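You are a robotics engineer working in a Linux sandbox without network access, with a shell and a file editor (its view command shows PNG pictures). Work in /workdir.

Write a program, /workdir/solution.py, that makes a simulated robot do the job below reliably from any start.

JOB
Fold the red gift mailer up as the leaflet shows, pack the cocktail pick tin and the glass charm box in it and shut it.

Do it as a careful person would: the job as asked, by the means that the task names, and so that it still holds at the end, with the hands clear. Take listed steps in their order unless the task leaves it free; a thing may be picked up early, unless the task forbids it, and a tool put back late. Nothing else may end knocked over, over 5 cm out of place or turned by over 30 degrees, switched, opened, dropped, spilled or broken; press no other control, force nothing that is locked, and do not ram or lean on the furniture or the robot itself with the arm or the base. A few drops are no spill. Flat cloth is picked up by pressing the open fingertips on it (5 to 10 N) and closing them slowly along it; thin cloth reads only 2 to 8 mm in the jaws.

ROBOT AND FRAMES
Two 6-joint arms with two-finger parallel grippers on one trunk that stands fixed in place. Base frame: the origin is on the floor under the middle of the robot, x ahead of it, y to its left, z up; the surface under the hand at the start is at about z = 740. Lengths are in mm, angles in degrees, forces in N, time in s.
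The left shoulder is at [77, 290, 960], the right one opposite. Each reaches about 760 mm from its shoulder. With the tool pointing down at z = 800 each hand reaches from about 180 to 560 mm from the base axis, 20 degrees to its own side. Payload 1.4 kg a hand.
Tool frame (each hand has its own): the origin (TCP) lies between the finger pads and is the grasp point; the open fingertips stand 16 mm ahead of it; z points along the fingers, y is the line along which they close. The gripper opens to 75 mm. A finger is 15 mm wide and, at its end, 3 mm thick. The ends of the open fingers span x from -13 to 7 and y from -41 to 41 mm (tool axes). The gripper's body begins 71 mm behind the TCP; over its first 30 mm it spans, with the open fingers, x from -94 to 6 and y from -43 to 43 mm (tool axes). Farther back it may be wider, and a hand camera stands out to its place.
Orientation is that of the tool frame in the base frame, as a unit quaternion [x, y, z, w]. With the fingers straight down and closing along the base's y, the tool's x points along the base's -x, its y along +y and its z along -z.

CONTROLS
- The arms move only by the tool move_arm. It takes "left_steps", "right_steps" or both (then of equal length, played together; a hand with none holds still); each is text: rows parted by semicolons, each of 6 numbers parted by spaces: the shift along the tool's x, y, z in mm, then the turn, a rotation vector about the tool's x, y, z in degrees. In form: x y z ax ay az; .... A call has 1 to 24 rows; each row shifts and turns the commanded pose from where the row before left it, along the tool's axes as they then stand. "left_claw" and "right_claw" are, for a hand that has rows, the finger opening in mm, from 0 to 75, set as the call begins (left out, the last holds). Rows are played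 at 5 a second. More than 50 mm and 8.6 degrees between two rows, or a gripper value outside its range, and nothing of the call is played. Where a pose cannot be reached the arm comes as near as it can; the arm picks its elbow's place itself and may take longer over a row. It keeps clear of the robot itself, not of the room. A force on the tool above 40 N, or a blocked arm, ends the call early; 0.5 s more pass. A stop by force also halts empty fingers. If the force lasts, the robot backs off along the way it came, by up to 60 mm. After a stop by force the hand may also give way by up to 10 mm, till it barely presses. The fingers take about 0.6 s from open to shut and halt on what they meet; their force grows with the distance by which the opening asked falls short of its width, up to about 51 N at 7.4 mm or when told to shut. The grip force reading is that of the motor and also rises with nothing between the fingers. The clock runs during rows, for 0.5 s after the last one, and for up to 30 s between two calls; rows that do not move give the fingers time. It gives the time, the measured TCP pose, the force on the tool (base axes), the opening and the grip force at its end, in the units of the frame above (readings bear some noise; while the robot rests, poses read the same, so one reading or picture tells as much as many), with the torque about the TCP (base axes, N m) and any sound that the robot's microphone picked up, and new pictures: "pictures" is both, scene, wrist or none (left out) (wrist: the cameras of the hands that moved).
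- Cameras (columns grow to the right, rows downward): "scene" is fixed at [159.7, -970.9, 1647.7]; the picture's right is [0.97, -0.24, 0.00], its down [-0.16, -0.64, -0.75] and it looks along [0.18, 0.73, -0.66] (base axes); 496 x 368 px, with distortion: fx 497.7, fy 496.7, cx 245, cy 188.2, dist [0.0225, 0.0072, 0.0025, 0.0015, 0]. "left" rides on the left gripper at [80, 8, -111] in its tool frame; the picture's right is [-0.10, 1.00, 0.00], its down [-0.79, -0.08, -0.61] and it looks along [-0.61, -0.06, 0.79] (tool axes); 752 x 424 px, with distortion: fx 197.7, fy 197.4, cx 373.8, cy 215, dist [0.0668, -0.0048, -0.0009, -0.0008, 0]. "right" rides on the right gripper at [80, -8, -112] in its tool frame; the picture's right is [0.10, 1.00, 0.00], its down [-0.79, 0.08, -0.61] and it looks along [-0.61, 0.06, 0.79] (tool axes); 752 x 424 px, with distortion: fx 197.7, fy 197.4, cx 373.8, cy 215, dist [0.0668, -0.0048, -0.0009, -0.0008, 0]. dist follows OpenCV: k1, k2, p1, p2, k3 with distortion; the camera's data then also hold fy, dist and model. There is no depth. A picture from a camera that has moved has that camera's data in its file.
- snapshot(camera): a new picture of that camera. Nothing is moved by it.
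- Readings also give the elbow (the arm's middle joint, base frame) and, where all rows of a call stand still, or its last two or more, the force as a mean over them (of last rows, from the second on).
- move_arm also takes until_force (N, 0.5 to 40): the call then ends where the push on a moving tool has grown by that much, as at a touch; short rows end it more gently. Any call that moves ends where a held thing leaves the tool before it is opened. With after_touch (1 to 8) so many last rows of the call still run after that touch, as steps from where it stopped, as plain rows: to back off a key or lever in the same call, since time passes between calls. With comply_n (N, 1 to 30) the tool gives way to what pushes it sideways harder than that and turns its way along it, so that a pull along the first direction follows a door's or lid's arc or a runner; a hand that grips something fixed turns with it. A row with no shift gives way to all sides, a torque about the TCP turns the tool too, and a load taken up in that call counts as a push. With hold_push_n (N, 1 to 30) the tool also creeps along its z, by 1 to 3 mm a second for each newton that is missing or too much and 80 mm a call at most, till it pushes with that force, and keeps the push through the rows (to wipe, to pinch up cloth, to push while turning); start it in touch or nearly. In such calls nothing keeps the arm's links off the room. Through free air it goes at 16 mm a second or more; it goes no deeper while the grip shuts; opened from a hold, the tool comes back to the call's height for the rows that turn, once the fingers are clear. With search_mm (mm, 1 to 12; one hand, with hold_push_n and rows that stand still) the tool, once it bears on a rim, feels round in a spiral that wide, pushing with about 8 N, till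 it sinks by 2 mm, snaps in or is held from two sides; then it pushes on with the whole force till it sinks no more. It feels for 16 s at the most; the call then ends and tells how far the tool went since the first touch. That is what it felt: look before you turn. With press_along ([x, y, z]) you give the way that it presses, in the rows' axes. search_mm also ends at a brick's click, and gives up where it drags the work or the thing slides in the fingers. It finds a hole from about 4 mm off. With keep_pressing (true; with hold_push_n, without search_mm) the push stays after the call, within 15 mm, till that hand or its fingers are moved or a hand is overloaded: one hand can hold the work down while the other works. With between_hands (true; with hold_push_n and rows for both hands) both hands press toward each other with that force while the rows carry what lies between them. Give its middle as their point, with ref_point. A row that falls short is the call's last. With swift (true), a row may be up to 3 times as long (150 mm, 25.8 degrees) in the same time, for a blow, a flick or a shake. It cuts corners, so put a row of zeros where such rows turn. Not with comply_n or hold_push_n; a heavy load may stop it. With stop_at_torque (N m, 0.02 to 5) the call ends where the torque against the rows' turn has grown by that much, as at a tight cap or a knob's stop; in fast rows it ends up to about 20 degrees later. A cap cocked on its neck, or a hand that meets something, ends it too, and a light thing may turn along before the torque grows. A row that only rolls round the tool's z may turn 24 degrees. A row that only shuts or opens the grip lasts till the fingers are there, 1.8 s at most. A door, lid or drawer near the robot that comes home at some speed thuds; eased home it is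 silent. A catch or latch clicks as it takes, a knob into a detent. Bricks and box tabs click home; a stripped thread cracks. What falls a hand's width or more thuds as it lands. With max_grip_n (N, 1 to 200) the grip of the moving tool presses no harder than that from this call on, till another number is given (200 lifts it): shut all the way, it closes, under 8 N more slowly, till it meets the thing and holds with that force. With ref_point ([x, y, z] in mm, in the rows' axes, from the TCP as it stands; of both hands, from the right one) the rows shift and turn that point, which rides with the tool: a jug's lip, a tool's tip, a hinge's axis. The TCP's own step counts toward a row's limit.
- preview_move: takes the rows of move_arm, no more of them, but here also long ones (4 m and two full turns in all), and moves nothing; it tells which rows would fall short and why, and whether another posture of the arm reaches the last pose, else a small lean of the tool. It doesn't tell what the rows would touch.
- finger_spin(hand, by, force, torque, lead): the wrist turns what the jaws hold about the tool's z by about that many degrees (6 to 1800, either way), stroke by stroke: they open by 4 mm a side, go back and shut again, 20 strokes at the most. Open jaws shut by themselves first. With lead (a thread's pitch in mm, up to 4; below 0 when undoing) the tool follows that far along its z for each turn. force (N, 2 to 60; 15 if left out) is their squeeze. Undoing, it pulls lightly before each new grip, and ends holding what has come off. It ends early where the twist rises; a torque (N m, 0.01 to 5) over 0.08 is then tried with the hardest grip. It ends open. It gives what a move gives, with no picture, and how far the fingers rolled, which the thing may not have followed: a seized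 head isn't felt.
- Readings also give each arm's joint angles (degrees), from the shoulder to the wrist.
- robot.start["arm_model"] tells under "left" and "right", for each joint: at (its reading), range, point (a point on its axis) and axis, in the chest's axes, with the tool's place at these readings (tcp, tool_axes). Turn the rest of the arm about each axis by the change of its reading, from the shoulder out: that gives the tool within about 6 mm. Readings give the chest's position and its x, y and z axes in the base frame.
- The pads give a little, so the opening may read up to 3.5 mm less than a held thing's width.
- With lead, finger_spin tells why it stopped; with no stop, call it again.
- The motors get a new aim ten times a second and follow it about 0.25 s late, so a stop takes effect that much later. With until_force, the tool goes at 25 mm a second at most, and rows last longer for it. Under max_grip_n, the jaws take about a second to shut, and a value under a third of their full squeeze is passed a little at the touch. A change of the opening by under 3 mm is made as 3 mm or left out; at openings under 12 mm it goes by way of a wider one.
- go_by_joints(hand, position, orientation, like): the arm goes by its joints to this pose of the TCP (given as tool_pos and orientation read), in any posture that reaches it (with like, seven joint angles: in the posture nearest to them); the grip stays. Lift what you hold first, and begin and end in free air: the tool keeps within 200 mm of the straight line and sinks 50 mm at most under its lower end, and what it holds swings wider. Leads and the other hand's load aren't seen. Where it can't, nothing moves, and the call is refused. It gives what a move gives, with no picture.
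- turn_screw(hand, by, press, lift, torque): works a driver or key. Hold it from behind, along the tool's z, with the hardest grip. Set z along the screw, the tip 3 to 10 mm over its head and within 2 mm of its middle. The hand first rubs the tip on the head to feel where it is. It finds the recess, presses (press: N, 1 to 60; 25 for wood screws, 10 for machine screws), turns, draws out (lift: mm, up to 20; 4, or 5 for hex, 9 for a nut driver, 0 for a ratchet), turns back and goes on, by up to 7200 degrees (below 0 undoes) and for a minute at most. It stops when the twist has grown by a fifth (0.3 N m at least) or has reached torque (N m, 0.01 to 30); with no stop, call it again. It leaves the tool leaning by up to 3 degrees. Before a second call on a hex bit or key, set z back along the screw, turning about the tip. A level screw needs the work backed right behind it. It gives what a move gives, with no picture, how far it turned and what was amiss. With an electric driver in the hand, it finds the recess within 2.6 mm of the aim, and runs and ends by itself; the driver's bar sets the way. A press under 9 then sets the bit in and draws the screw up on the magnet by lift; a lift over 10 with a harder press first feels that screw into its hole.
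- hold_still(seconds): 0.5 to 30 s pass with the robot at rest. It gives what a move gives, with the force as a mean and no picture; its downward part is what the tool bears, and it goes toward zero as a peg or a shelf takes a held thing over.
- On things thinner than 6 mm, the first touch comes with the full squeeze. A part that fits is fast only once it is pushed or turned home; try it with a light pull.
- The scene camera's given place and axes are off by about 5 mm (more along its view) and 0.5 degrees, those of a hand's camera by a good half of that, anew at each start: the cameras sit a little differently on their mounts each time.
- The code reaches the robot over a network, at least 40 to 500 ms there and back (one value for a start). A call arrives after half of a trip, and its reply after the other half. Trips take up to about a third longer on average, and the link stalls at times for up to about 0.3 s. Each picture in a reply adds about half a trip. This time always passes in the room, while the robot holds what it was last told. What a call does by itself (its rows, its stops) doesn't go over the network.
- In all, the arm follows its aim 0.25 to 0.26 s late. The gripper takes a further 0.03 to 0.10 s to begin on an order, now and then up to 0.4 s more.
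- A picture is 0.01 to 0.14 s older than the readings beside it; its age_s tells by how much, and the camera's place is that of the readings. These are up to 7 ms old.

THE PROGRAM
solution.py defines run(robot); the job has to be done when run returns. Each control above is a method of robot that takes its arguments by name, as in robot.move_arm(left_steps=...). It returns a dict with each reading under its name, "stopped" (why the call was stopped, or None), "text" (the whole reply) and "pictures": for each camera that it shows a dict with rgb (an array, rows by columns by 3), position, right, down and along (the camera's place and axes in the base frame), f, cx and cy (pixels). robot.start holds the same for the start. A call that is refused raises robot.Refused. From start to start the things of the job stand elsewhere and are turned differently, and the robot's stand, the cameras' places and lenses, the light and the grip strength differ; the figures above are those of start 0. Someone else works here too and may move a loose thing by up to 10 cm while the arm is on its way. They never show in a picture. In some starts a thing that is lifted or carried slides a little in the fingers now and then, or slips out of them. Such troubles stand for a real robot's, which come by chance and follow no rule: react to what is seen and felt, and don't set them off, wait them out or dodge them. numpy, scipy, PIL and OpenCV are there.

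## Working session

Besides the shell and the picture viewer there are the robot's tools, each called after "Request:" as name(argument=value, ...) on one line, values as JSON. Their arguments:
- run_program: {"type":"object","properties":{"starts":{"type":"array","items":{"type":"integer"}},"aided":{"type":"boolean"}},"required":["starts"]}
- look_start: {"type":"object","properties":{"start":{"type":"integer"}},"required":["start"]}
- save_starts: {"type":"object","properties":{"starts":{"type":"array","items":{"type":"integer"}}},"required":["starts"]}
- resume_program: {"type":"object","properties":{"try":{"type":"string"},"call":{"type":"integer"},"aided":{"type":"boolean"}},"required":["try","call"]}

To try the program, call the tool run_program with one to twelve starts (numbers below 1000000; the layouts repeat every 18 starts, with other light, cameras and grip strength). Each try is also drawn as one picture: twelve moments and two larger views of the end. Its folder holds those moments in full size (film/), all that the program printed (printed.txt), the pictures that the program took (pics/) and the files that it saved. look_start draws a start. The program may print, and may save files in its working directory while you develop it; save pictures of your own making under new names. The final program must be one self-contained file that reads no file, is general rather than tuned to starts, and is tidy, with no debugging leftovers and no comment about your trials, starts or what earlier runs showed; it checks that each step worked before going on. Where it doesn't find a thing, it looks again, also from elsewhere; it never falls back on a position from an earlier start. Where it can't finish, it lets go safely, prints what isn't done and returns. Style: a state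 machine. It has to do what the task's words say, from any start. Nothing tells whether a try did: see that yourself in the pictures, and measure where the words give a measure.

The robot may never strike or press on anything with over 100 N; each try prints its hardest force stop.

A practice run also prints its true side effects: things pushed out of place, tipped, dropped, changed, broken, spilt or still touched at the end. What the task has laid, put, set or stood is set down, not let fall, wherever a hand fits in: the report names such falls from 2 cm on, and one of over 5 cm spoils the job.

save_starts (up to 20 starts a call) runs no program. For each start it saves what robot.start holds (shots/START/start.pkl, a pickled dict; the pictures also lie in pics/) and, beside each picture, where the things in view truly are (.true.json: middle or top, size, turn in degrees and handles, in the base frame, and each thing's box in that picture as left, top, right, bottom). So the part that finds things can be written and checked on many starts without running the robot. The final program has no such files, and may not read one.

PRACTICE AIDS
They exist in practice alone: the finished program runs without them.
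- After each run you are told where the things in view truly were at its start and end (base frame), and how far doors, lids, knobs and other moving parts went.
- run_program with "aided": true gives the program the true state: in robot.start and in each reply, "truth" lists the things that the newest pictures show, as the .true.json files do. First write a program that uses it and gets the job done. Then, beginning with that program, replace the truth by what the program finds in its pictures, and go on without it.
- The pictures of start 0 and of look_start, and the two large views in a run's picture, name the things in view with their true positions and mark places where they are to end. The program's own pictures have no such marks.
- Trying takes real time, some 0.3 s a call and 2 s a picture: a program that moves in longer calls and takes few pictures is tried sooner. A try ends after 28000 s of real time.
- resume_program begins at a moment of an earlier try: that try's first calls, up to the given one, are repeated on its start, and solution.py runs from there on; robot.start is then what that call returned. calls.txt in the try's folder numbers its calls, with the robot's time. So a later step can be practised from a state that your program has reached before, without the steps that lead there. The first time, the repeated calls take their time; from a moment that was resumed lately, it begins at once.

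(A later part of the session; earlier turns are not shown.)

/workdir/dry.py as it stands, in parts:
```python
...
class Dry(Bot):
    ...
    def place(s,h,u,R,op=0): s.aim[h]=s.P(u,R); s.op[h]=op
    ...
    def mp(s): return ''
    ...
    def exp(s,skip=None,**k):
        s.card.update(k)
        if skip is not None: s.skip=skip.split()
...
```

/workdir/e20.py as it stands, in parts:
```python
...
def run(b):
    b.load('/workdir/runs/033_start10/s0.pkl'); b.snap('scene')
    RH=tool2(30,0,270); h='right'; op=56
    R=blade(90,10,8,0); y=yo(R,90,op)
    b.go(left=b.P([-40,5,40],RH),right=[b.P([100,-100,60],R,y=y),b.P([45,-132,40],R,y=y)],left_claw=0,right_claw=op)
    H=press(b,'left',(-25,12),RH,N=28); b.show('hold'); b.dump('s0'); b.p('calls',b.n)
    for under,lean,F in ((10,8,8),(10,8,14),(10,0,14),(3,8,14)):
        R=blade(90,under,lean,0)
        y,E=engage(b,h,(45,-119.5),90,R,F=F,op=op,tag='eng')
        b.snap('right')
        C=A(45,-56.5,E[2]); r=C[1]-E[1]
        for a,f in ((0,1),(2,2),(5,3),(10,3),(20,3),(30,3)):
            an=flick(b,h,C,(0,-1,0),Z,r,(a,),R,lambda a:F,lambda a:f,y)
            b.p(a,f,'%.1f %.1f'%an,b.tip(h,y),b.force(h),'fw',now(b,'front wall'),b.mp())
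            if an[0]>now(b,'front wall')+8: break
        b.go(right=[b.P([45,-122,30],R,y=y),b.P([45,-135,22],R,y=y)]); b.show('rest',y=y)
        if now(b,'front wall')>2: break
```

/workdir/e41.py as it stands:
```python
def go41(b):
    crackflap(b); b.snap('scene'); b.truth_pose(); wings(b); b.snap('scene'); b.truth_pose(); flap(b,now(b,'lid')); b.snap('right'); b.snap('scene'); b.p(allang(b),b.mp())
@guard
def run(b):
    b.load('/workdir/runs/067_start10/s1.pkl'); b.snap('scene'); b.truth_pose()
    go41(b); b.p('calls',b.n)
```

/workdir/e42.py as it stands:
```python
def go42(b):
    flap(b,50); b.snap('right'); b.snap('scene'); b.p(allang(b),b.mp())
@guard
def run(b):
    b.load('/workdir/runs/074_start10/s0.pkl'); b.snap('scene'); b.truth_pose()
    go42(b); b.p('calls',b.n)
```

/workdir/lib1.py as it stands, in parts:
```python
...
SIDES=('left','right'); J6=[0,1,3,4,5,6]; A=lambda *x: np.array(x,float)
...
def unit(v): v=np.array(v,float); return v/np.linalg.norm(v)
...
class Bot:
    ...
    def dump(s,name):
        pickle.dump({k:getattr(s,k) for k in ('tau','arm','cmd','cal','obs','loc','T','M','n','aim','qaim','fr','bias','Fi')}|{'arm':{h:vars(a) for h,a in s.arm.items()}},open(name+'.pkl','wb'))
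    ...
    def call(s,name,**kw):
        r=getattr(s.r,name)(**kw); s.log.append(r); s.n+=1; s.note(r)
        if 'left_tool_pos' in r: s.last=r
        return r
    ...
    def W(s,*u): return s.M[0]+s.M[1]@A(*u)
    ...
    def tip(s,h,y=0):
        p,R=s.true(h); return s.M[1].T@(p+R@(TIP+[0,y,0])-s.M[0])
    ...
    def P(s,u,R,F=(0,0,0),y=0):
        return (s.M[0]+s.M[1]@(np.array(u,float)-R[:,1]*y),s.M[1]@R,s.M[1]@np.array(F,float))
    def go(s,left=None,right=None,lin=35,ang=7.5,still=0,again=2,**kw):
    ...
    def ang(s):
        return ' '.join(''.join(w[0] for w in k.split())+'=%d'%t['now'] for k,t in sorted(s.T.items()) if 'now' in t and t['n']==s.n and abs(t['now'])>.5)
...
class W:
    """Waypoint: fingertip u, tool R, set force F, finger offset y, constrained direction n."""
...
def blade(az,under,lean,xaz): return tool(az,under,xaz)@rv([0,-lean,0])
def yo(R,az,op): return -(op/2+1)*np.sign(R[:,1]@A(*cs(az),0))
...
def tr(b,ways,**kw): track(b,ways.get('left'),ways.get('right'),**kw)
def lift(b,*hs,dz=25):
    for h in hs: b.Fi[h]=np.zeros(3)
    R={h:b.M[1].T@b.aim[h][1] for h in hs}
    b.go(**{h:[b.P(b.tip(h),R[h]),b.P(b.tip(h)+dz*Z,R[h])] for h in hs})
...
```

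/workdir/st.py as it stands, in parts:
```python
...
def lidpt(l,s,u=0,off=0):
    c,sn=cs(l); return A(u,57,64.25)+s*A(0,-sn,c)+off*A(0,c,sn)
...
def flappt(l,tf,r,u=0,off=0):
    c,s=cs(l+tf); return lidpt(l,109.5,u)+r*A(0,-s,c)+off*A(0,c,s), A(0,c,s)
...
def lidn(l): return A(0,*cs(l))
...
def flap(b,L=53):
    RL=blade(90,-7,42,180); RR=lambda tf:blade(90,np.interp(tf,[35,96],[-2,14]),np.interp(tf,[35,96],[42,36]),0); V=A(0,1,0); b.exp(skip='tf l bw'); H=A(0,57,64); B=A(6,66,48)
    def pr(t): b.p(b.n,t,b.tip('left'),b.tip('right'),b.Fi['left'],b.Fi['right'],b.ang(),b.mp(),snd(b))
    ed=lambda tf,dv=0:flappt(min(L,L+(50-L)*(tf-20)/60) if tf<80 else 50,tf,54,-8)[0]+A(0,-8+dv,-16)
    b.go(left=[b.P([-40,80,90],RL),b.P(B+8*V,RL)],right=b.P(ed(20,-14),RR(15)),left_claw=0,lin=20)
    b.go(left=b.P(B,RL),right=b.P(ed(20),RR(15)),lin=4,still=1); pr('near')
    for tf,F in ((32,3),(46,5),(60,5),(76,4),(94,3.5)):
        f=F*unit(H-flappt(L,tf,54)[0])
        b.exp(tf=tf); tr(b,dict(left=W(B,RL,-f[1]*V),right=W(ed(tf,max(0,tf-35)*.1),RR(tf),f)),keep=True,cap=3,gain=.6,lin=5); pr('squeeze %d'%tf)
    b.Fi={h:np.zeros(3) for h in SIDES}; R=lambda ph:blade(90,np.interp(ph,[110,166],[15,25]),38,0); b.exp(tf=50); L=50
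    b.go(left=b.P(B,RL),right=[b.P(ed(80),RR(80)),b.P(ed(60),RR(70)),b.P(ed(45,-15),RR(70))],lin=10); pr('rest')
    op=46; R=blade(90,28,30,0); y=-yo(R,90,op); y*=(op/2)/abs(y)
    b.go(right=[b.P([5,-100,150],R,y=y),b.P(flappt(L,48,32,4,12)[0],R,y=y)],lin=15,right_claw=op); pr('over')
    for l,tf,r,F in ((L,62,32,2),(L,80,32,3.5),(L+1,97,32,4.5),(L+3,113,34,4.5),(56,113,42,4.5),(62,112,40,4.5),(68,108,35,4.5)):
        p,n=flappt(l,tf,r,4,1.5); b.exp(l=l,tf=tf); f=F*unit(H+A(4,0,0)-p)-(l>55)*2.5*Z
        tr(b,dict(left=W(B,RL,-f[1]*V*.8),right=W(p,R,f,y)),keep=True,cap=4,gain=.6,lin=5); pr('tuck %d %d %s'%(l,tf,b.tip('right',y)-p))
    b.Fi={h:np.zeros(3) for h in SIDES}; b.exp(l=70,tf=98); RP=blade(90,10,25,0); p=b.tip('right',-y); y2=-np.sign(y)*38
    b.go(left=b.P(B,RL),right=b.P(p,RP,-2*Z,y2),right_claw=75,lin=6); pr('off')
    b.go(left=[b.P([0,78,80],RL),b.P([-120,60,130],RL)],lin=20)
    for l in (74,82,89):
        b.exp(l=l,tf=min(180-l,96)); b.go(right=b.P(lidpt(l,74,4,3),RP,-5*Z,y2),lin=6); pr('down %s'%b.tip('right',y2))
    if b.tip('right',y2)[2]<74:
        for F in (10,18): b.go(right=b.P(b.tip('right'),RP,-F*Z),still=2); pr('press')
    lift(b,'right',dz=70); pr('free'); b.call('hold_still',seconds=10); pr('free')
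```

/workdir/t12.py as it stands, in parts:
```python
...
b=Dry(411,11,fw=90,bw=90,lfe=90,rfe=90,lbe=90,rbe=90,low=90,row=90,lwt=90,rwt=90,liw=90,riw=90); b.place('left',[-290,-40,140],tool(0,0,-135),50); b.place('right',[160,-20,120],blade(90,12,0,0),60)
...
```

```bash
cd /workdir && cat o.sh oo.sh && sh oo.sh
```

```text
d=$(ls -d runs/* | sort | tail -1); echo $d; cut -c1-${1:-250} $d/out.txt
sh o.sh 400 | sed -E 's/ ?(lbe|lfe|liw|low|lwt|rbe|rfe|riw|row|rwt)=[0-9]+\??//g'
runs/075_start10
424 near [ 7.3 63.2 46. ] [ -7.4 -90.4 138.1] [0. 0. 0.] [ 1.2  0.1 -0.4] bw=91 llw=88 l=50 rlw=88 tf=20 M(-1 3 1 y0 t0) []
425 squeeze 32 [ 8.2 62.9 47.3] [ -3.  -92.8 124.4] [-0.3  0.2  0.2] [ 0.2  0.6 -1.1] bw=91 fw=90 llw=88 l=50 rlw=88 tf=33 M(0 3 1 y1 t0) []
426 squeeze 46 [ 8.1 62.  48.4] [  1.  -92.  107.6] [-0.6  0.5  0.2] [-0.9  0.9 -1.4] bw=91 fw=90 llw=88 l=51 rlw=88 tf=47 M(1 3 1 y3 t0) []
427 squeeze 60 [ 7.5 62.5 48.3] [  2.  -81.8  94.1] [-0.7  0.8  0.1] [-1.8  0.5 -1. ] bw=91 fw=90 llw=88 l=48 rlw=88 tf=67 M(1 4 2 y4 t0) []
428 squeeze 76 [ 6.8 64.  48.5] [ -2.2 -70.6  86.2] [-0.8  1.  -0. ] [-2.7  0.3 -1.4] bw=91 fw=90 llw=88 l=45 rlw=88 tf=83 M(0 5 1 y3 t0) []
429 squeeze 94 [ 5.4 65.3 48.4] [ -7.2 -57.   77.5] [-0.6  1.  -0.2] [-2.5  0.2 -1.6] bw=91 fw=90 llw=88 l=44 rlw=88 tf=98 M(-3 6 1 y2 t0) []
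430 rest [ 6.5 67.3 48.6] [  -8.6 -102.6  115.4] [0. 0. 0.] [0. 0. 0.] bw=91 fw=90 llw=87 l=44 rlw=87 tf=48 M(-3 8 1 y2 t0) []
431 over [ 6.8 67.6 48.8] [  4.9 -79.1 132.3] [0. 0. 0.] [0. 0. 0.] bw=91 llw=87 l=44 rlw=87 tf=53 M(-4 8 1 y2 t0) []
432 tuck 50 62 [-0.3  5.   5.1] [ 7.1 67.7 49.2] [  3.4 -72.3 118. ] [-0.1 -0.1 -0. ] [-0.4 -0.1 -0.7] bw=91 fw=90 llw=87 l=44 rlw=87 tf=74 M(-3 8 1 y2 t0) []
433 tuck 50 80 [-0.7  5.1  6.1] [ 7.1 68.  49.4] [  2.9 -67.3 110. ] [-0.2 -0.3 -0.1] [-0.8 -0.  -1.6] bw=91 fw=90 llw=87 l=44 rlw=87 tf=88 M(-3 8 1 y2 t0) []
434 tuck 51 97 [0.  2.8 3.4] [ 5.9 65.4 49.2] [  3.8 -63.7  99.1] [-0.  -0.1 -0.4] [-1.3  0.2 -2.3] bw=91 fw=90 llw=88 l=47 rlw=88 tf=103 M(-4 6 1 y3 t0) []
435 tuck 53 113 [-0.2  1.7  1.7] [ 6.  65.5 49.2] [  3.6 -58.6  88.2] [ 0.1 -0.1 -0.6] [-1.4  0.1 -2.5] bw=91 fw=90 llw=88 l=52 rlw=88 tf=117 M(-4 6 1 y3 t0) []
436 tuck 56 113 [ 7.4 -3.4 -7.7] [ 5.9 63.1 49. ] [ 11.4 -67.2  66.3] [ 0.3  0.2 -1. ] [-1.4 -0.3 -1.4] bw=91 fw=90 llw=88 l=54 rlw=88 tf=114 M(-2 4 1 y5 t0) []
437 tuck 62 112 [ 7.4 -2.3 -6.8] [ 5.8 61.8 48.9] [ 11.3 -68.1  58.6] [ 0.5  0.6 -1.4] [-1.6 -0.8 -0.4] bw=91 fw=90 llw=88 l=54 rlw=88 tf=113 M(-2 3 1 y6 t0) []
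438 tuck 68 108 [ 7.1  0.5 -1.8] [ 5.8 61.8 48.9] [ 10.9 -68.3  57.8] [ 0.6  1.  -1.7] [-2.6 -0.3 -1.2] bw=91 fw=90 llw=88 l=54 rlw=88 tf=113 M(-2 3 1 y6 t0) []
439 off [ 5.2 75.6 48.8] [ 17.7 -66.4  50.9] [0. 0. 0.] [0. 0. 0.] bw=90 fw=90 llw=88 l=51 rlw=88 tf=116 M(0 17 1 y9 t0) []
441 down [ 17.5 -31.8  71.2] [-122.7   62.   130. ] [17.4  6.  75.2] [0. 0. 0.] [0. 0. 0.] fw=89 llw=87 l=44 rlw=87 tf=90 M(-2 108 1 y7 t0) []
442 down [ 16.7 -34.   63.2] [-122.8   62.   130. ] [16.7  3.8 67.2] [0. 0. 0.] [0. 0. 0.] fw=89 llw=87 l=44 rlw=87 tf=91 M(-2 108 1 y7 t0) []
443 down [ 16.7 -35.7  55.1] [-122.8   61.9  130. ] [16.5  2.1 59.1] [0. 0. 0.] [0. 0. 0.] fw=89 llw=87 l=44 rlw=87 tf=92 M(-2 108 1 y7 t0) []
444 press [-122.9   61.9  130. ] [ 41.9 -36.3  22.4] [0. 0. 0.] [0. 0. 0.] fw=89 llw=87 l=44 tf=66 M(-2 109 1 y7 t0) []
445 press [-123.    61.8  130.1] [ 56.  -57.7   9.7] [0. 0. 0.] [0. 0. 0.] fw=89 llw=87 l=44 tf=66 M(-2 109 1 y7 t0) []
446 free [-123.1   61.7  130.1] [ 55.5 -55.   83. ] [0. 0. 0.] [0. 0. 0.] fw=89 llw=87 l=44 rlw=87 tf=66 M(-2 109 1 y7 t0) []
447 free [-123.4   61.6  130.3] [ 54.8 -54.7  83.7] [0. 0. 0.] [0. 0. 0.] fw=89 llw=87 l=44 rlw=87 tf=66 M(-2 109 1 y7 t0) []
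fw=90 bw=90? l=44 tf=66 llw=88 rlw=88 M(-2 109 1 y7 t0)
calls 449
```

View /workdir/runs/075_start10/film.png

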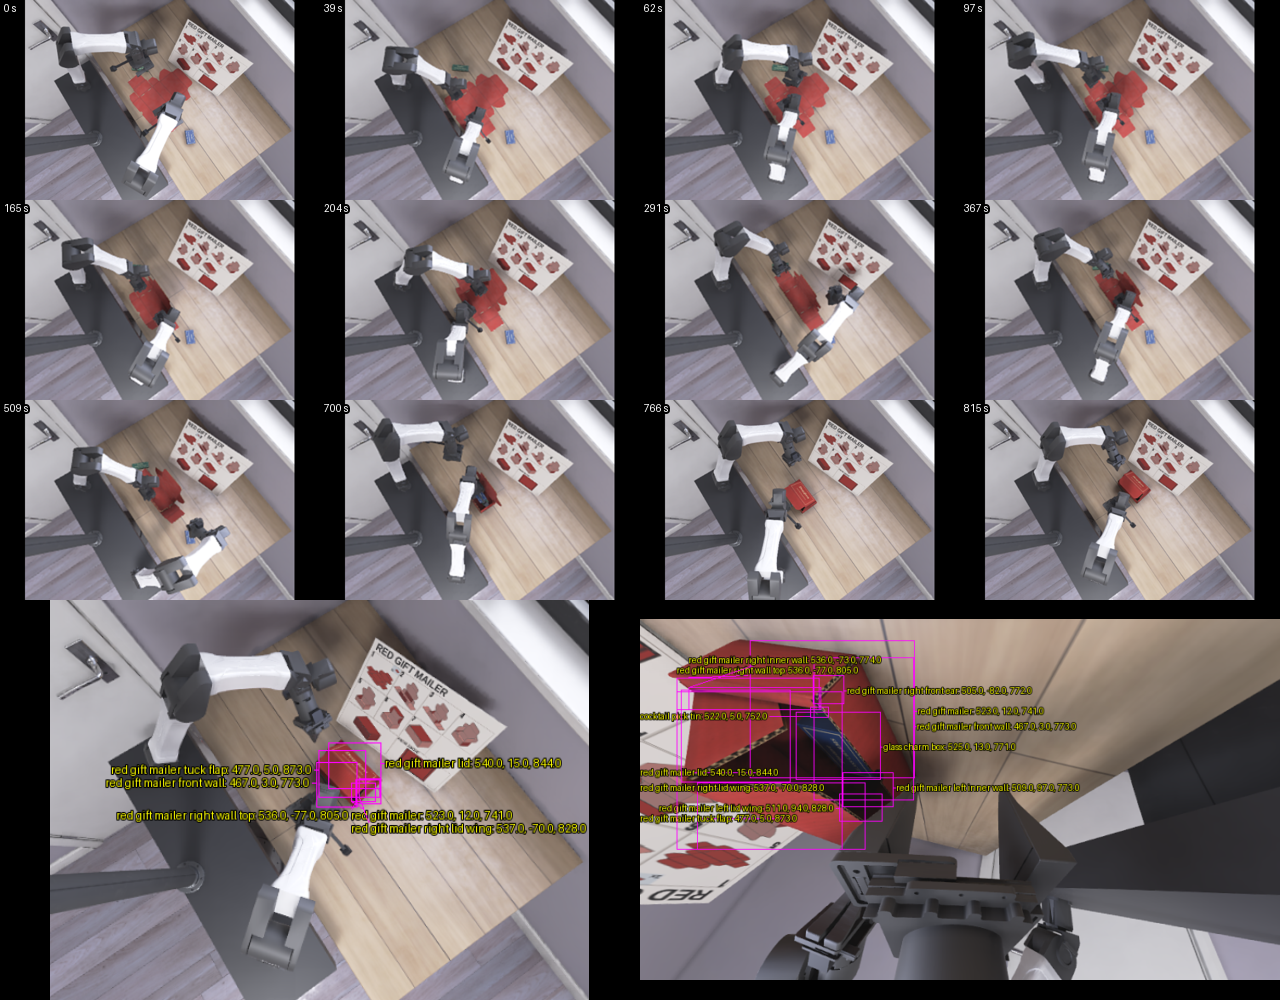

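```bash
cd /workdir && python3 - <<'E'
s=open('st.py').read()
i=s.rfind("op=46; R=blade(90,28,30,0); y=-yo(R,90,op)")
s=s[:i]+s[i:].replace("y=-yo(R,90,op)","y=yo(R,90,op)",1)
i=s.rfind("    if b.tip('right',y2)[2]<74:")
s=s[:i]+s[i:].replace("if b.tip('right',y2)[2]<74:","if 62<b.tip('right',y2)[2]<74:",1)
open('st.py','w').write(s)
E
cat t12.py; cat lib1.py st.py e42.py > solution.py
```

```text
exec(open('dry.py').read()); exec(compile(open('e41.py').read(),'e','exec'))
def fa(*b): return ''
def snd(b): return []
b=Dry(411,11,fw=90,bw=90,lfe=90,rfe=90,lbe=90,rbe=90,low=90,row=90,lwt=90,rwt=90,liw=90,riw=90); b.place('left',[-290,-40,140],tool(0,0,-135),50); b.place('right',[160,-20,120],blade(90,12,0,0),60)
go41(b)
```

Request:
resume_program(try="runs/074_start10", call=419, aided=true)

```text
start 10: the program ran to its end; ended at 809 s after 26 calls; force stops 0; side effects: gift box flap is still touched; picture: runs/076_start10/film.png
truly, at the start (base frame, mm): red gift mailer middle [364.0, 6.0, 741.0], turned -83.0 degrees; cocktail pick tin middle [413.0, 258.0, 749.0], turned -40.0 degrees; red gift mailer inside top [368.0, 6.0, 743.0], turned -83.0 degrees; glass charm box middle [423.0, -311.0, 750.0], turned -116.0 degrees; red gift mailer left wall top middle [344.0, 165.0, 741.0], turned to 0.0 degrees (shut 90.0, open 0.0); red gift mailer left inner wall middle [340.0, 199.0, 741.0], turned to 0.0 degrees (shut 90.0, open 0.0); red gift mailer right front ear middle [293.0, -119.0, 741.0], turned to -0.0 degrees (shut 90.0, open 0.0); red gift mailer left outer wall middle [349.0, 130.0, 741.0], turned to -0.0 degrees (shut 90.0, open 0.0); red gift mailer right outer wall middle [380.0, -118.0, 741.0], turned to -0.0 degrees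 (shut 90.0, open 0.0); red gift mailer right wall top middle [384.0, -153.0, 741.0], turned to 0.0 degrees (shut 90.0, open 0.0); red gift mailer right inner wall middle [389.0, -187.0, 741.0], turned to 0.0 degrees (shut 90.0, open 0.0); red gift mailer left back ear middle [436.0, 131.0, 741.0], turned to 0.0 degrees (shut 90.0, open 0.0); red gift mailer left front ear middle [264.0, 109.0, 741.0], turned to -0.0 degrees (shut 90.0, open 0.0); red gift mailer front wall middle [277.0, -5.0, 741.0], turned to 0.0 degrees (shut 90.0, open 0.0); red gift mailer right back ear middle [465.0, -97.0, 741.0], turned to 0.0 degrees (shut 90.0, open 0.0); red gift mailer left lid wing middle [525.0, 132.0, 741.0], turned to 0.0 degrees (shut 90.0, open 0.0)
truly, at the end (base frame, mm): red gift mailer middle [407.0, 3.0, 742.0], turned -81.0 degrees; cocktail pick tin middle [418.0, -2.0, 752.0], turned -83.0 degrees; red gift mailer inside top [411.0, 3.0, 743.0], turned -81.0 degrees; glass charm box middle [425.0, 6.0, 771.0], turned -84.0 degrees; red gift mailer left lid wing middle [417.0, 102.0, 853.0], turned to 51.0 degrees (shut 90.0, open 0.0); red gift mailer tuck flap middle [414.0, 4.0, 928.0], turned to 35.4 degrees (shut 90.0, open 0.0); red gift mailer front wall middle [351.0, -6.0, 773.0], turned to 90.0 degrees (shut 90.0, open 0.0); red gift mailer lid middle [449.0, 9.0, 858.0], turned to 16.0 degrees (shut 90.0, open 0.0); red gift mailer right wall top middle [421.0, -86.0, 805.0], turned to 87.1 degrees (shut 90.0, open 0.0); red gift mailer left wall top middle [393.0, 92.0, 805.0], turned to 93.4 degrees (shut 90.0, open 0.0); red gift mailer right lid wing middle [447.0, -89.0, 853.0], turned to 50.7 degrees (shut 90.0, open 0.0); red gift mailer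 right front ear middle [390.0, -91.0, 772.0], turned to 89.5 degrees (shut 90.0, open 0.0); red gift mailer right inner wall middle [420.0, -83.0, 774.0], turned to 92.2 degrees (shut 90.0, open 0.0); red gift mailer right outer wall middle [421.0, -90.0, 773.0], turned to 89.6 degrees (shut 90.0, open 0.0); red gift mailer left outer wall middle [392.0, 95.0, 773.0], turned to 89.6 degrees (shut 90.0, open 0.0); red gift mailer left inner wall middle [393.0, 88.0, 773.0], turned to 86.0 degrees (shut 90.0, open 0.0)
truly, parts that move: red gift mailer left wall top turns from 90 (shut) to 0 (open) degrees: 0 at the start, 0 to 93.4 on the way, 93.4 at the end; red gift mailer left inner wall turns from 90 (shut) to 0 (open) degrees: 0 at the start, 0 to 86 on the way, 86 at the end; red gift mailer right front ear turns from 90 (shut) to 0 (open) degrees: -0 at the start, -0 to 89.5 on the way, 89.5 at the end; red gift mailer left outer wall turns from 90 (shut) to 0 (open) degrees: -0 at the start, -0 to 89.6 on the way, 89.6 at the end; red gift mailer right outer wall turns from 90 (shut) to 0 (open) degrees: -0 at the start, -0 to 89.6 on the way, 89.6 at the end; red gift mailer right wall top turns from 90 (shut) to 0 (open) degrees: 0 at the start, 0 to 87.2 on the way, 87.1 at the end; red gift mailer right inner wall turns from 90 (shut) to 0 (open) degrees: 0 at the start, 0 to 92.2 on the way, 92.2 at the end; red gift mailer left back ear turns from 90 (shut) to 0 (open) degrees: 0 at the start, 0 to 0 on the way, 0 at the end
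```

```bash
cd /workdir && sh oo.sh
```

```text
runs/076_start10
424 near [ 7.3 63.2 46. ] [ -7.4 -90.4 138.1] [0. 0. 0.] [ 1.2  0.1 -0.4] bw=91 fw=90 llw=88 l=50 rlw=88 tf=20 M(-1 3 1 y0 t0) []
425 squeeze 32 [ 8.2 62.9 47.3] [ -3.  -92.8 124.4] [-0.3  0.2  0.2] [ 0.2  0.6 -1.1] bw=91 fw=90 llw=88 l=50 rlw=88 tf=33 M(0 3 1 y1 t0) []
426 squeeze 46 [ 8.1 62.  48.4] [  1.  -92.  107.6] [-0.6  0.5  0.2] [-0.9  0.9 -1.4] bw=91 fw=90 llw=88 l=51 rlw=88 tf=47 M(1 3 1 y3 t0) []
427 squeeze 60 [ 7.4 62.6 48.3] [  2.2 -83.1  94.3] [-0.7  0.8  0.1] [-2.   0.7 -1.3] bw=91 fw=90 llw=88 l=49 rlw=88 tf=65 M(1 4 1 y4 t0) []
428 squeeze 76 [ 6.9 64.5 48.7] [ -3.2 -70.3  86. ] [-0.8  0.9 -0. ] [-2.6  0.3 -1.3] bw=91 fw=90 llw=88 l=45 rlw=88 tf=83 M(0 5 1 y3 t0) []
429 squeeze 94 [ 6.2 65.4 48.5] [ -7.1 -57.8  76.3] [-0.7  1.  -0.1] [-2.6  0.2 -1.5] bw=91 fw=90 llw=88 l=45 rlw=88 tf=97 M(-2 6 1 y3 t0) []
430 rest [ 6.6 66.4 48.5] [  -8.8 -102.7  116.2] [0. 0. 0.] [0. 0. 0.] bw=91 fw=90 llw=88 l=45 rlw=88 tf=48 M(-2 7 1 y2 t0) []
431 over [ 8.4 78.4 53.8] [  7.9 -46.4 147.5] [0. 0. 0.] [0. 0. 0.] bw=90 fw=90 llw=51 l=19 rlw=77 tf=71 M(1 12 2 y6 t0) []
432 tuck 50 62 [ 3.1 -0.5 -0.8] [ 8.3 74.6 53.5] [  7.2 -37.2 133.9] [-0.1 -0.5 -0.4] [-0.5  0.3 -0.4] bw=90 fw=90 llw=51 l=18 rlw=68 tf=53 M(2 11 1 y9 t0) []
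433 tuck 50 80 [ 3.1 -0.2 -0.1] [ 7.4 71.2 54.4] [  7.1 -32.3 126. ] [ 0.2 -0.7 -1.2] [-1.1  0.7 -1. ] bw=90 fw=90 llw=51 l=17 rlw=51 tf=52 M(3 10 1 y12 t0) []
434 tuck 51 97 [0.9 7.6 3.7] [ 7.1 67.6 54.6] [  5.2 -18.8 122. ] [ 0.6 -0.6 -2.3] [-0.9 -0.5 -0.4] bw=90 fw=90 llw=51 l=17 rlw=51 tf=30 M(4 8 1 y12 t0) []
435 tuck 53 113 [0.7 9.3 5.4] [ 7.1 62.3 53. ] [  4.9 -10.9 114.5] [ 0.9 -0.1 -3.3] [-0.7 -1.8  0. ] bw=90 fw=90 llw=51 l=15 rlw=50 tf=21 M(6 3 1 y13 t0) []
436 tuck 56 113 [ 8.8 -1.1 -6.2] [ 8.5 52.9 49.6] [ 12.8 -24.   89. ] [ 0.8  1.  -3.8] [-1.2 -2.1  0.5] bw=90 fw=90 llw=51 l=15 rlw=50 tf=29 M(8 -7 1 y12 t0) []
437 tuck 62 112 [ 4.9  0.9 -2.1] [ 7.4 50.7 46.3] [  9.  -24.2  84.8] [ 0.6  1.9 -3.5] [-1.6 -2.2  0.6] bw=90 fw=90 llw=51 l=16 rlw=50 tf=29 M(8 -9 1 y12 t0) []
438 tuck 68 108 [-0.   2.4  1.9] [ 6.  50.4 45. ] [  4.2 -25.9  83.4] [ 0.5  2.7 -3. ] [-1.7 -2.4  0.5] bw=90 fw=90 llw=51 l=17 rlw=50 tf=29 M(8 -9 1 y12 t0) []
439 off [ 7.6 61.1 47.9] [ 10.8 -49.9  81.5] [0. 0. 0.] [0. 0. 0.] bw=89 fw=90 llw=51 l=12 rlw=50 tf=32 M(6 -11 2 y9 t1) []
441 down [ 18.  -29.8  70.6] [-122.6   60.8  130.4] [ 18.  -67.5  66.2] [0. 0. 0.] [0. 0. 0.] bw=89 fw=90 llw=51 l=19 rlw=50 tf=36 M(3 -7 1 y7 t0) []
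442 down [ 17.9 -32.   60.9] [-122.6   60.8  130.4] [ 18.1 -69.7  56.6] [0. 0. 0.] [0. 0. 0.] bw=89 fw=90 llw=51 l=19 rlw=50 tf=36 M(3 -7 1 y7 t0) []
443 down [ 18.3 -34.2  51.2] [-122.7   60.8  130.4] [ 18.5 -72.   46.9] [0. 0. 0.] [0. 0. 0.] bw=89 fw=90 llw=51 l=19 rlw=50 tf=36 M(3 -7 1 y7 t0) []
444 free [-122.7   60.8  130.4] [ 18.9 -72.4 118.4] [0. 0. 0.] [0. 0. 0.] bw=89 fw=90 llw=51 l=15 rlw=50 tf=33 M(3 -7 2 y7 t0) []
445 free [-123.1   60.6  130.7] [ 18.  -71.9 119.3] [0. 0. 0.] [0. 0. 0.] bw=89 fw=90 llw=51 l=16 rlw=50 tf=35 M(3 -7 2 y7 t0) []
fw=90 bw=89? l=16 tf=35 llw=51 rlw=51 M(3 -7 2 y7 t0)
calls 447
```

```bash
cd /workdir && cat dry.py plan.py model.py | cut -c1-260
```

```text
"""Dry run of stage code: perfect tracking, prints clearances per call."""
import sys
exec(open('plan.py').read())
LAB=['B']*18+['C']*12+['F']*(2*len(FV))+['W']*7
class Dry(Bot):
    def __init__(s,X=392,Y=0,yaw=-90,**card):
        s.M=(A(X,Y,740),rv([0,0,yaw])); s.card=dict(card); s.arm=ARM; s.n=0; s.op={h:0 for h in SIDES}; s.cur={}; s.Fi={h:np.zeros(3) for h in SIDES}; s.skip=(); s.T={}; s.aim={}; s.lim=12; s.last=__import__('collections').defaultdict(float,text='',stopped=Non
        for h in SIDES: s.aim[h]=(PARK[h][0],DOWN,np.zeros(3))
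    def place(s,h,u,R,op=0): s.aim[h]=s.P(u,R); s.op[h]=op
    def p(s,*a): pass
    def show(s,*a,**k): pass
    def snap(s,c): pass
    def dump(s,n): pass
    def mp(s): return ''
    def ang(s): return ''
    def truth_pose(s): pass
    def call(s,*a,**k): return s.last
    def true(s,h,r=None): p,R,_=s.aim[h]; return p-R@TIP,R
    def q(s,h,r=None): p,R=s.true(h); return ARM[h].ik(p,R,ARM[h].at)[0]
    def force(s,h): return np.zeros(3)
    def exp(s,skip=None,**k):
        s.card.update(k)
        if skip is not None: s.skip=skip.split()
    def settle(s,h,u,R,n=2,tol=1,y=0,**kw): s.go(**{h:s.P(u,R,y=y)},**kw)
    def hand(s,h,p,R,F):
        o,Q=s.M; return Hand(h,Q.T@(p-o),Q.T@R,s.op[h],0,Q.T@F,X=o[0],Y=o[1],yaw=yaw_of(s))
    def go(s,left=None,right=None,lin=35,ang=7.5,**kw):
        tr={}
        for h,w in (('left',left),('right',right)):
            s.op[h]=kw.get(h+'_claw',s.op[h]); tr[h]=[s.aim[h]]
            for x in ([] if w is None else w if isinstance(w,list) else [w]):
                p,R,F=tr[h][-1]; p1,R1=x[:2]; F1=x[2] if len(x)>2 else np.zeros(3); r=lg(R.T@R1)
                k=max(1,int(np.ceil(max(np.linalg.norm(p1-p)/lin,np.linalg.norm(r)/ang,np.linalg.norm(F1-F)/2.5)-.05)))
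                tr[h]+=[(p+(p1-p)*i/k,R@rv(r*i/k),F+(F1-F)*i/k) for i in range(1,k+1)]
            s.aim[h]=tr[h][-1]
        bad={}; n=max(map(len,tr.values())); s.n+=1; H={}
        def put(k,v,lim,i):
            if v<lim and v<bad.get(k,(99,))[0]: bad[k]=(v,i)
        for i in range(n):
            for h in SIDES:
                if i<len(tr[h]):
                    H[h]=x=s.hand(h,*tr[h][i])
                    if len(tr[h])==1: continue
                    put(h[0]+'J%d'%x.j,x.jm,14,i); put(h[0]+':plate',x.plate,22,i); put(h[0]+':table',x.table,6,i)
                    cv,r=x.cv,x.rv
                    for part in 'FBCW':
                        m=np.array([l==part for l in LAB]); x.cv,x.rv=cv[m],r[m]
                        for k,v in x.card(s.card,skip=20).items():
                            if not (k in s.skip and part=='F'): put(f'{h[0]}{part}:{k}',v,s.lim if part!='F' else 3,i)
                    x.cv,x.rv=cv,r
            put('apart',apart(H['left'],H['right']),20,i)
        f=sys._getframe(1); w=[]
        while f and len(w)<3:
            if f.f_code.co_name not in ('<module>','settle','tr','track'): w.append(f'{f.f_code.co_name}:{f.f_lineno}')
            f=f.f_back
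        if bad: print(s.n,'<'.join(w),' '.join(f'{k}={v:.0f}@{i}/{n-1}' for k,(v,i) in bad.items()))
        return s.last
exec(compile(open('st.py').read(),'st','exec'))
def now(b,k): return b.card.get({v:x for x,v in KEY.items()}[k],0)
def allang(b): return ''
def bwang(b): return b.card['bw']
def claw(b,h,op,n=3,**kw): b.op[h]=op
exec(open('lib1.py').read()); exec(open('model.py').read())
_st=pickle.load(open('shots/10/start.pkl','rb')); ARM={h:Arm(_st['arm_model'][h],A(0,0,960)) for h in SIDES}
CX=np.load('colx.npy')
def seg(a,b,n): a,b=np.array(a,float),np.array(b,float); return [a+(b-a)*t for t in np.linspace(0,1,n)]
def parts(x):
    F=seg([x[0],1.5,14,2.5],[x[1],x[2],-58,4],7)+seg([-6,1.5,14,2.5],[x[3],x[4],-30,4],4)+seg([x[3],x[4],-30,4],[x[5],x[2],x[6],5],5)[1:]+seg([x[1],x[2],-58,4],[x[5],x[2],x[6],5],5)[1:-1]
    T=[]
    for yy in (-x[7],0,x[7]): T+=seg([x[8],yy,x[9],x[10]],[x[11],yy,x[9],x[10]],4)
    T+=seg([-44,0,-110,x[12]],[-44,0,-150,x[12]],3)+seg([10,0,x[13],x[14]],[60,0,x[15],x[14]],3)
    for yy in (-x[16],x[16]): T+=[[x[17],yy+8,x[18],x[19]],[x[20],yy+8,x[21],x[19]]]
    return np.array(F),np.array(T)
FC,TC=parts(CX)
# visual shape, for clearance to the card and the table
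FV=np.array(seg([3,1.5,13,2],[3,23,-58,3],9)+seg([-5,1.5,13,2],[-40,13,-28,3],6)+seg([-40,13,-28,3],[-90,23,-56,3],6)[1:]+seg([3,23,-58,3],[-90,23,-58,3],6)[1:-1]+seg([3,2,0,2],[3,2,-58,2],7)+seg([-15,2,0,2],[-42,2,-30,2],4)[1:]+seg([-42,2,-30,2],[-90,2,-58,2]
TV=np.array([p for yy in (-35,0,35) for p in seg([-86,yy,-80,9],[-2,yy,-80,9],5)]+seg([-44,0,-110,31],[-44,0,-150,31],3)+seg([10,0,-105,9],[60,0,-122,9],4)+[[x,y+8,z,11] for y in(-11,11) for x,z in ((72,-120),(90,-108),(85,-134),(100,-124))])
class Hand:
    def __init__(s,h,u,R,op=0,y=0,F=(0,0,0),X=385,yaw=-90,Y=0):
        Q=rv([0,0,yaw]); o=A(X,Y,740); a=ARM[h]; Rw=Q@R; tip=o+Q@(np.array(u,float)-R[:,1]*y); s.h=h
        q,s.e=a.ik(tip-Rw@TIP,Rw,a.at); t,Rr,P,Ax=a.fk(q,True); qc=q+np.degrees(np.cross(Ax,tip-P)@(Q@np.array(F,float))/1000/KP)-a.sag(q)
        s.q=qc; s.jm=a.margin(qc).min() if s.e<.5 else -50; s.j=a.margin(qc).argmin()+1; sg=1 if h=='left' else -1
        def sph(q,Fp,Tp):
            p,R,P,Ax=a.fk(q,True); L=CX[22:30]; loc=np.vstack([Tp[:,:3]*[1,sg,1]]+[(Fp[:,:3]+[0,op/2,0])*[1,k,1] for k in (1,-1)])
            w=p+R@A(-44,0,-166.4); d=unit(P[4]-w); ex=[w,w+d*L[5],(w+d*L[5]+P[3])/2,P[3]]+[P[3]+(P[2]-P[3])*t for t in (.15,.3,.5)]
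            return np.vstack([loc@R.T+p,ex]),np.r_[Tp[:,3],Fp[:,3],Fp[:,3],L[0],L[1],L[2],L[4]+2,L[3],L[3],L[3]]
        s.c,s.r=sph(qc,FC,TC); c,s.rv=sph(q,FV,TV); s.cv=(c-o)@Q; s.u=np.array(u,float)
        dx=s.c[:,0]-CX[30]; dz=np.maximum(CX[31]-s.c[:,2],s.c[:,2]-875)
        s.plate=(np.hypot(np.maximum(dx,0),np.maximum(dz,0))+np.minimum(np.maximum(dx,dz),0)-s.r).min()
        far=np.linalg.norm(s.cv-s.u,axis=1)>30; s.table=(s.cv[:,2]-s.rv)[far].min()
    def card(s,ang,skip=14):
        T=placed(ang); far=np.linalg.norm(s.cv-s.u,axis=1)>skip; c,r=s.cv[far],s.rv[far]; out={}
        for k,(R,t) in T.items():
            l=(c-t)@R; o=np.array(PANELS[k][3],float); a=o; e=np.roll(o,-1,0)-o; w=l[:,None,:2]-a
            tt=np.clip((w*e).sum(2)/(e*e).sum(1),0,1); d=np.linalg.norm(w-tt[...,None]*e,axis=2).min(1)
            cr=((w[...,1]>0)!=(w[...,1]-e[:,1]>0))&(w[...,0]<e[:,0]*w[...,1]/np.where(e[:,1]==0,1e-9,e[:,1])); d[cr.sum(1)%2==1]=0
            out[k]=(np.hypot(d,l[:,2]-1.25)-1.25-r).min()
        return out
    def txt(s,ang=None,n=3):
        o=f'{s.h[0]} J{s.j}:{s.jm:.0f} plate {s.plate:.0f} tab {s.table:.0f}'
        if ang is not None: o+=' '+' '.join(f'{k}:{v:.0f}' for k,v in sorted(s.card(ang).items(),key=lambda x:x[1])[:n])
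        return o
def apart(a,b): return (np.linalg.norm(a.c[:,None]-b.c[None],axis=2)-a.r[:,None]-b.r).min()
def both(a,b,ang=None): print(f'apart {apart(a,b):.0f} |',a.txt(ang),'|',b.txt(ang))
def tool2(tu,tv,xaz):
    """Fingers aim tu degrees toward +u and tv toward +v."""
    z=unit([np.tan(np.radians(tu)),np.tan(np.radians(tv)),-1]); return tool(np.degrees(np.arctan2(z[1],z[0])),np.degrees(np.arccos(-z[2])),xaz)
def blade(az,under,lean,xaz): return tool(az,under,xaz)@rv([0,-lean,0])
def yo(R,az,op): return -(op/2+1)*np.sign(R[:,1]@A(*cs(az),0))
def lead(h,u,R,F,X=385):
    a=Hand(h,u,R,0,0,F,X=X); b=Hand(h,u,R,0,0,(0,0,0),X=X); dq=(a.q-b.q)*(1+FLEX*KP*np.pi/180)
    p,Q=ARM[h].fk(b.q+dq); p0,Q0=ARM[h].fk(b.q); return '%.0f/%.0f'%(np.linalg.norm(p-p0),np.linalg.norm(lg(Q.T@Q0)))
# panels: name -> (parent, hinge point, hinge axis, outline) in the flat blank's frame
def _panels():
    P={'base':(None,None,None,[(-93.3,-56.5),(93.3,-56.5),(93.3,56.5),(-93.3,56.5)]),
       'fw':('base',(0,-56.5),(-1,0),[(-90,-56.5),(-90,-119.5),(-10,-119.5),(-8.7,-114.5),(-5,-110.8),(0,-109.5),(5,-110.8),(8.7,-114.5),(10,-119.5),(90,-119.5),(90,-56.5)]),
       'bw':('base',(0,56.5),(1,0),[(-90,56.5),(90,56.5),(90,119.5),(-90,119.5)]),
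       'l':('bw',(0,119.5),(1,0),[(-82.3,119.5),(82.3,119.5),(82.3,229),(-82.3,229)]),
       'tf':('l',(0,229),(1,0),[(-77,229),(77,229),(77,262),(74,273),(66,280),(55,283),(-55,283),(-66,280),(-74,273),(-77,262)])}
    ear=[(90,59),(141,59),(141,101),(116,115),(90,117)]
    for k,s in (('l',-1),('r',1)):
        m=lambda pts,t=1: [(s*u,t*v) for u,v in pts][::s*t]
        P[k+'fe']=('fw',(s*90,0),(0,-s),m(ear,-1)); P[k+'be']=('bw',(s*90,0),(0,-s),m(ear))
        P[k+'ow']=('base',(s*93.3,0),(0,-s),m([(93.3,-56.5),(156.3,-56.5),(156.3,56.5),(93.3,56.5)]))
        P[k+'wt']=(k+'ow',(s*156.3,0),(0,-s),m([(156.3,-53),(163.1,-53),(163.1,53),(156.3,53)]))
        P[k+'iw']=(k+'wt',(s*163.1,0),(0,-s),m([(163.1,-52.5),(223,-50),(223,50),(163.1,52.5)]))
        P[k+'lw']=('l',(s*82.3,0),(0,-s),m([(82.3,119.5),(100,125.5),(118,141),(134.5,166),(134.5,201),(82.3,219)]))
    return P
PANELS=_panels()
def placed(ang):
    T={}
    for k,(par,p,ax,_) in PANELS.items():
        if par is None: T[k]=(np.eye(3),np.zeros(3)); continue
        R,t=T[par]; Q=rv(A(*ax,0)*ang.get(k,0)); c=A(*p,1.25); T[k]=(R@Q,t+R@(c-Q@c))
    return T
def outline(T,k,z=1.25):
    R,t=T[k]; o=np.array(PANELS[k][3],float); return np.c_[o,np.full(len(o),z)]@R.T+t
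```

```bash
cd /workdir && cat >> st.py <<'E'
def flap(b,L=50):
    RL=blade(90,-7,42,180); RR=lambda tf:blade(90,np.interp(tf,[35,96],[-2,14]),np.interp(tf,[35,96],[42,36]),0); V=A(0,1,0); b.exp(skip='tf l bw'); H=A(0,57,64); B=A(6,66,48)
    def pr(t): b.p(b.n,t,b.tip('left'),b.tip('right'),b.Fi['left'],b.Fi['right'],b.ang(),b.mp(),snd(b))
    ed=lambda tf,dv=0:flappt(min(L,L+(50-L)*(tf-20)/60) if tf<80 else 50,tf,54,-8)[0]+A(0,-8+dv,-16)
    b.go(left=[b.P([-40,80,90],RL),b.P(B+8*V,RL)],right=b.P(ed(20,-14),RR(15)),left_claw=0,lin=20)
    b.go(left=b.P(B,RL),right=b.P(ed(20),RR(15)),lin=4,still=1); pr('near')
    for tf,F in ((32,3),(46,5),(60,5),(76,4),(94,3.5)):
        f=F*unit(H-flappt(L,tf,54)[0])
        b.exp(tf=tf); tr(b,dict(left=W(B,RL,-f[1]*V),right=W(ed(tf,max(0,tf-35)*.1),RR(tf),f)),keep=True,cap=3,gain=.6,lin=5); pr('squeeze %d'%tf)
    b.Fi={h:np.zeros(3) for h in SIDES}; b.exp(tf=48,l=45); L=45
    b.go(left=b.P(B,RL),right=[b.P(ed(80),RR(80)),b.P(ed(60),RR(70)),b.P(ed(45,-15),RR(70))],lin=10); pr('rest')
    op=52; R=blade(90,24,30,0); y=yo(R,90,op); y*=(op/2)/abs(y); b.exp(skip='')
    b.go(right=[b.P([0,-108,150],RR(70)),b.P([5,-95,175],R)],lin=20)
    b.go(right=[b.P([5,-70,172],R,y=y),b.P(flappt(L,48,30,4,10)[0],R,y=y)],lin=15,right_claw=op); pr('over'); b.dump('s0'); b.p('calls',b.n); b.exp(skip='tf l bw')
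    for l,tf,r,F in ((L,62,30,2),(L,80,30,3.5),(L+2,97,30,4.5),(52,113,30,4.5),(57,113,30,4.5),(62,112,30,4.5),(68,108,28,4.5)):
        p,n=flappt(l,tf,r,4,1.5); b.exp(l=l,tf=tf); f=F*unit(H+A(4,0,0)-p)-(l>55)*2.5*Z
        tr(b,dict(left=W(B,RL,-f[1]*V*.8),right=W(p,R,f,y)),keep=True,cap=4,gain=.6,lin=5); pr('tuck %d %d %s rear %.1f'%(l,tf,b.tip('right',y)-p,(b.tip('right',-y)-H)@lidn(l)))
    b.Fi={h:np.zeros(3) for h in SIDES}; b.exp(l=70,tf=98); RP=blade(90,10,25,0); p=b.tip('right',-y); y2=-np.sign(y)*38
    b.go(left=b.P(B,RL),right=b.P(p,RP,-2*Z,y2),right_claw=75,lin=6); pr('off')
    b.go(left=[b.P([0,78,80],RL),b.P([-120,60,130],RL)],lin=20)
    for l in (74,82,89):
        b.exp(l=l,tf=min(180-l,96)); b.go(right=b.P(lidpt(l,74,4,3),RP,-5*Z,y2),lin=6); pr('down %s'%b.tip('right',y2))
    if 62<b.tip('right',y2)[2]<74:
        for F in (10,18): b.go(right=b.P(b.tip('right'),RP,-F*Z),still=2); pr('press')
    lift(b,'right',dz=70); pr('free'); b.call('hold_still',seconds=10); pr('free')
E
cat > t12.py <<'E'
exec(open('dry.py').read()); exec(compile(open('e42.py').read(),'e','exec'))
def fa(*b): return ''
def snd(b): return []
b=Dry(411,11,fw=90,bw=90,lfe=90,rfe=90,lbe=90,rbe=90,low=90,row=90,lwt=90,rwt=90,liw=90,riw=90,l=50,tf=19,llw=88,rlw=88); b.place('left',[-170,50,130],blade(90,-8,30,180),0); b.place('right',[20,-110,170],blade(90,15,22,0),0)
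b.p=lambda *a: print(*a) if 'tuck' in str(a) else None
go42(b)
E
python3 t12.py; cat lib1.py st.py e42.py > solution.py
```

```text
8 flap:383<go42:2 rB:tf=3@0/8
11 tuck 45 62 [0. 0. 0.] rear 22.9 [ 6. 66. 48.] [  4.  -25.8 144.9] [0. 0. 0.] [-0.  0. -0.]   []
12 flap:389<go42:2 apart=12@2/2
12 tuck 45 80 [ 0. -0.  0.] rear 19.4 [ 6. 66. 48.] [  4.  -22.1 136.3] [0. 0. 0.] [-0.  0. -0.]   []
13 flap:389<go42:2 apart=2@3/3
13 tuck 47 97 [ 0. -0.  0.] rear 18.1 [ 6. 66. 48.] [  4.  -18.2 126.1] [0. 0. 0.] [-0.  0. -0.]   []
14 flap:389<go42:2 apart=-1@2/3
14 tuck 52 113 [ 0. -0.  0.] rear 17.9 [ 6. 66. 48.] [  4.  -14.7 113.7] [0. 0. 0.] [-0.  0. -0.]   []
15 flap:389<go42:2 apart=0@0/2
15 tuck 57 113 [ 0. -0.  0.] rear 15.6 [ 6. 66. 48.] [  4.  -17.8 105.2] [0. 0. 0.] [-0.  0. -0.]   []
16 flap:389<go42:2 apart=8@0/2
16 tuck 62 112 [ 0. -0. -0.] rear 12.8 [ 6. 66. 48.] [  4.  -20.6  96.6] [0. 0. 0.] [-0.  0. -0.]   []
17 flap:389<go42:2 apart=11@0/2
17 tuck 68 108 [ 0. -0.  0.] rear 10.5 [ 6. 66. 48.] [  4.  -24.2  88. ] [0. 0. 0.] [-0.  0. -0.]   []
18 flap:391<go42:2 apart=3@0/3
```

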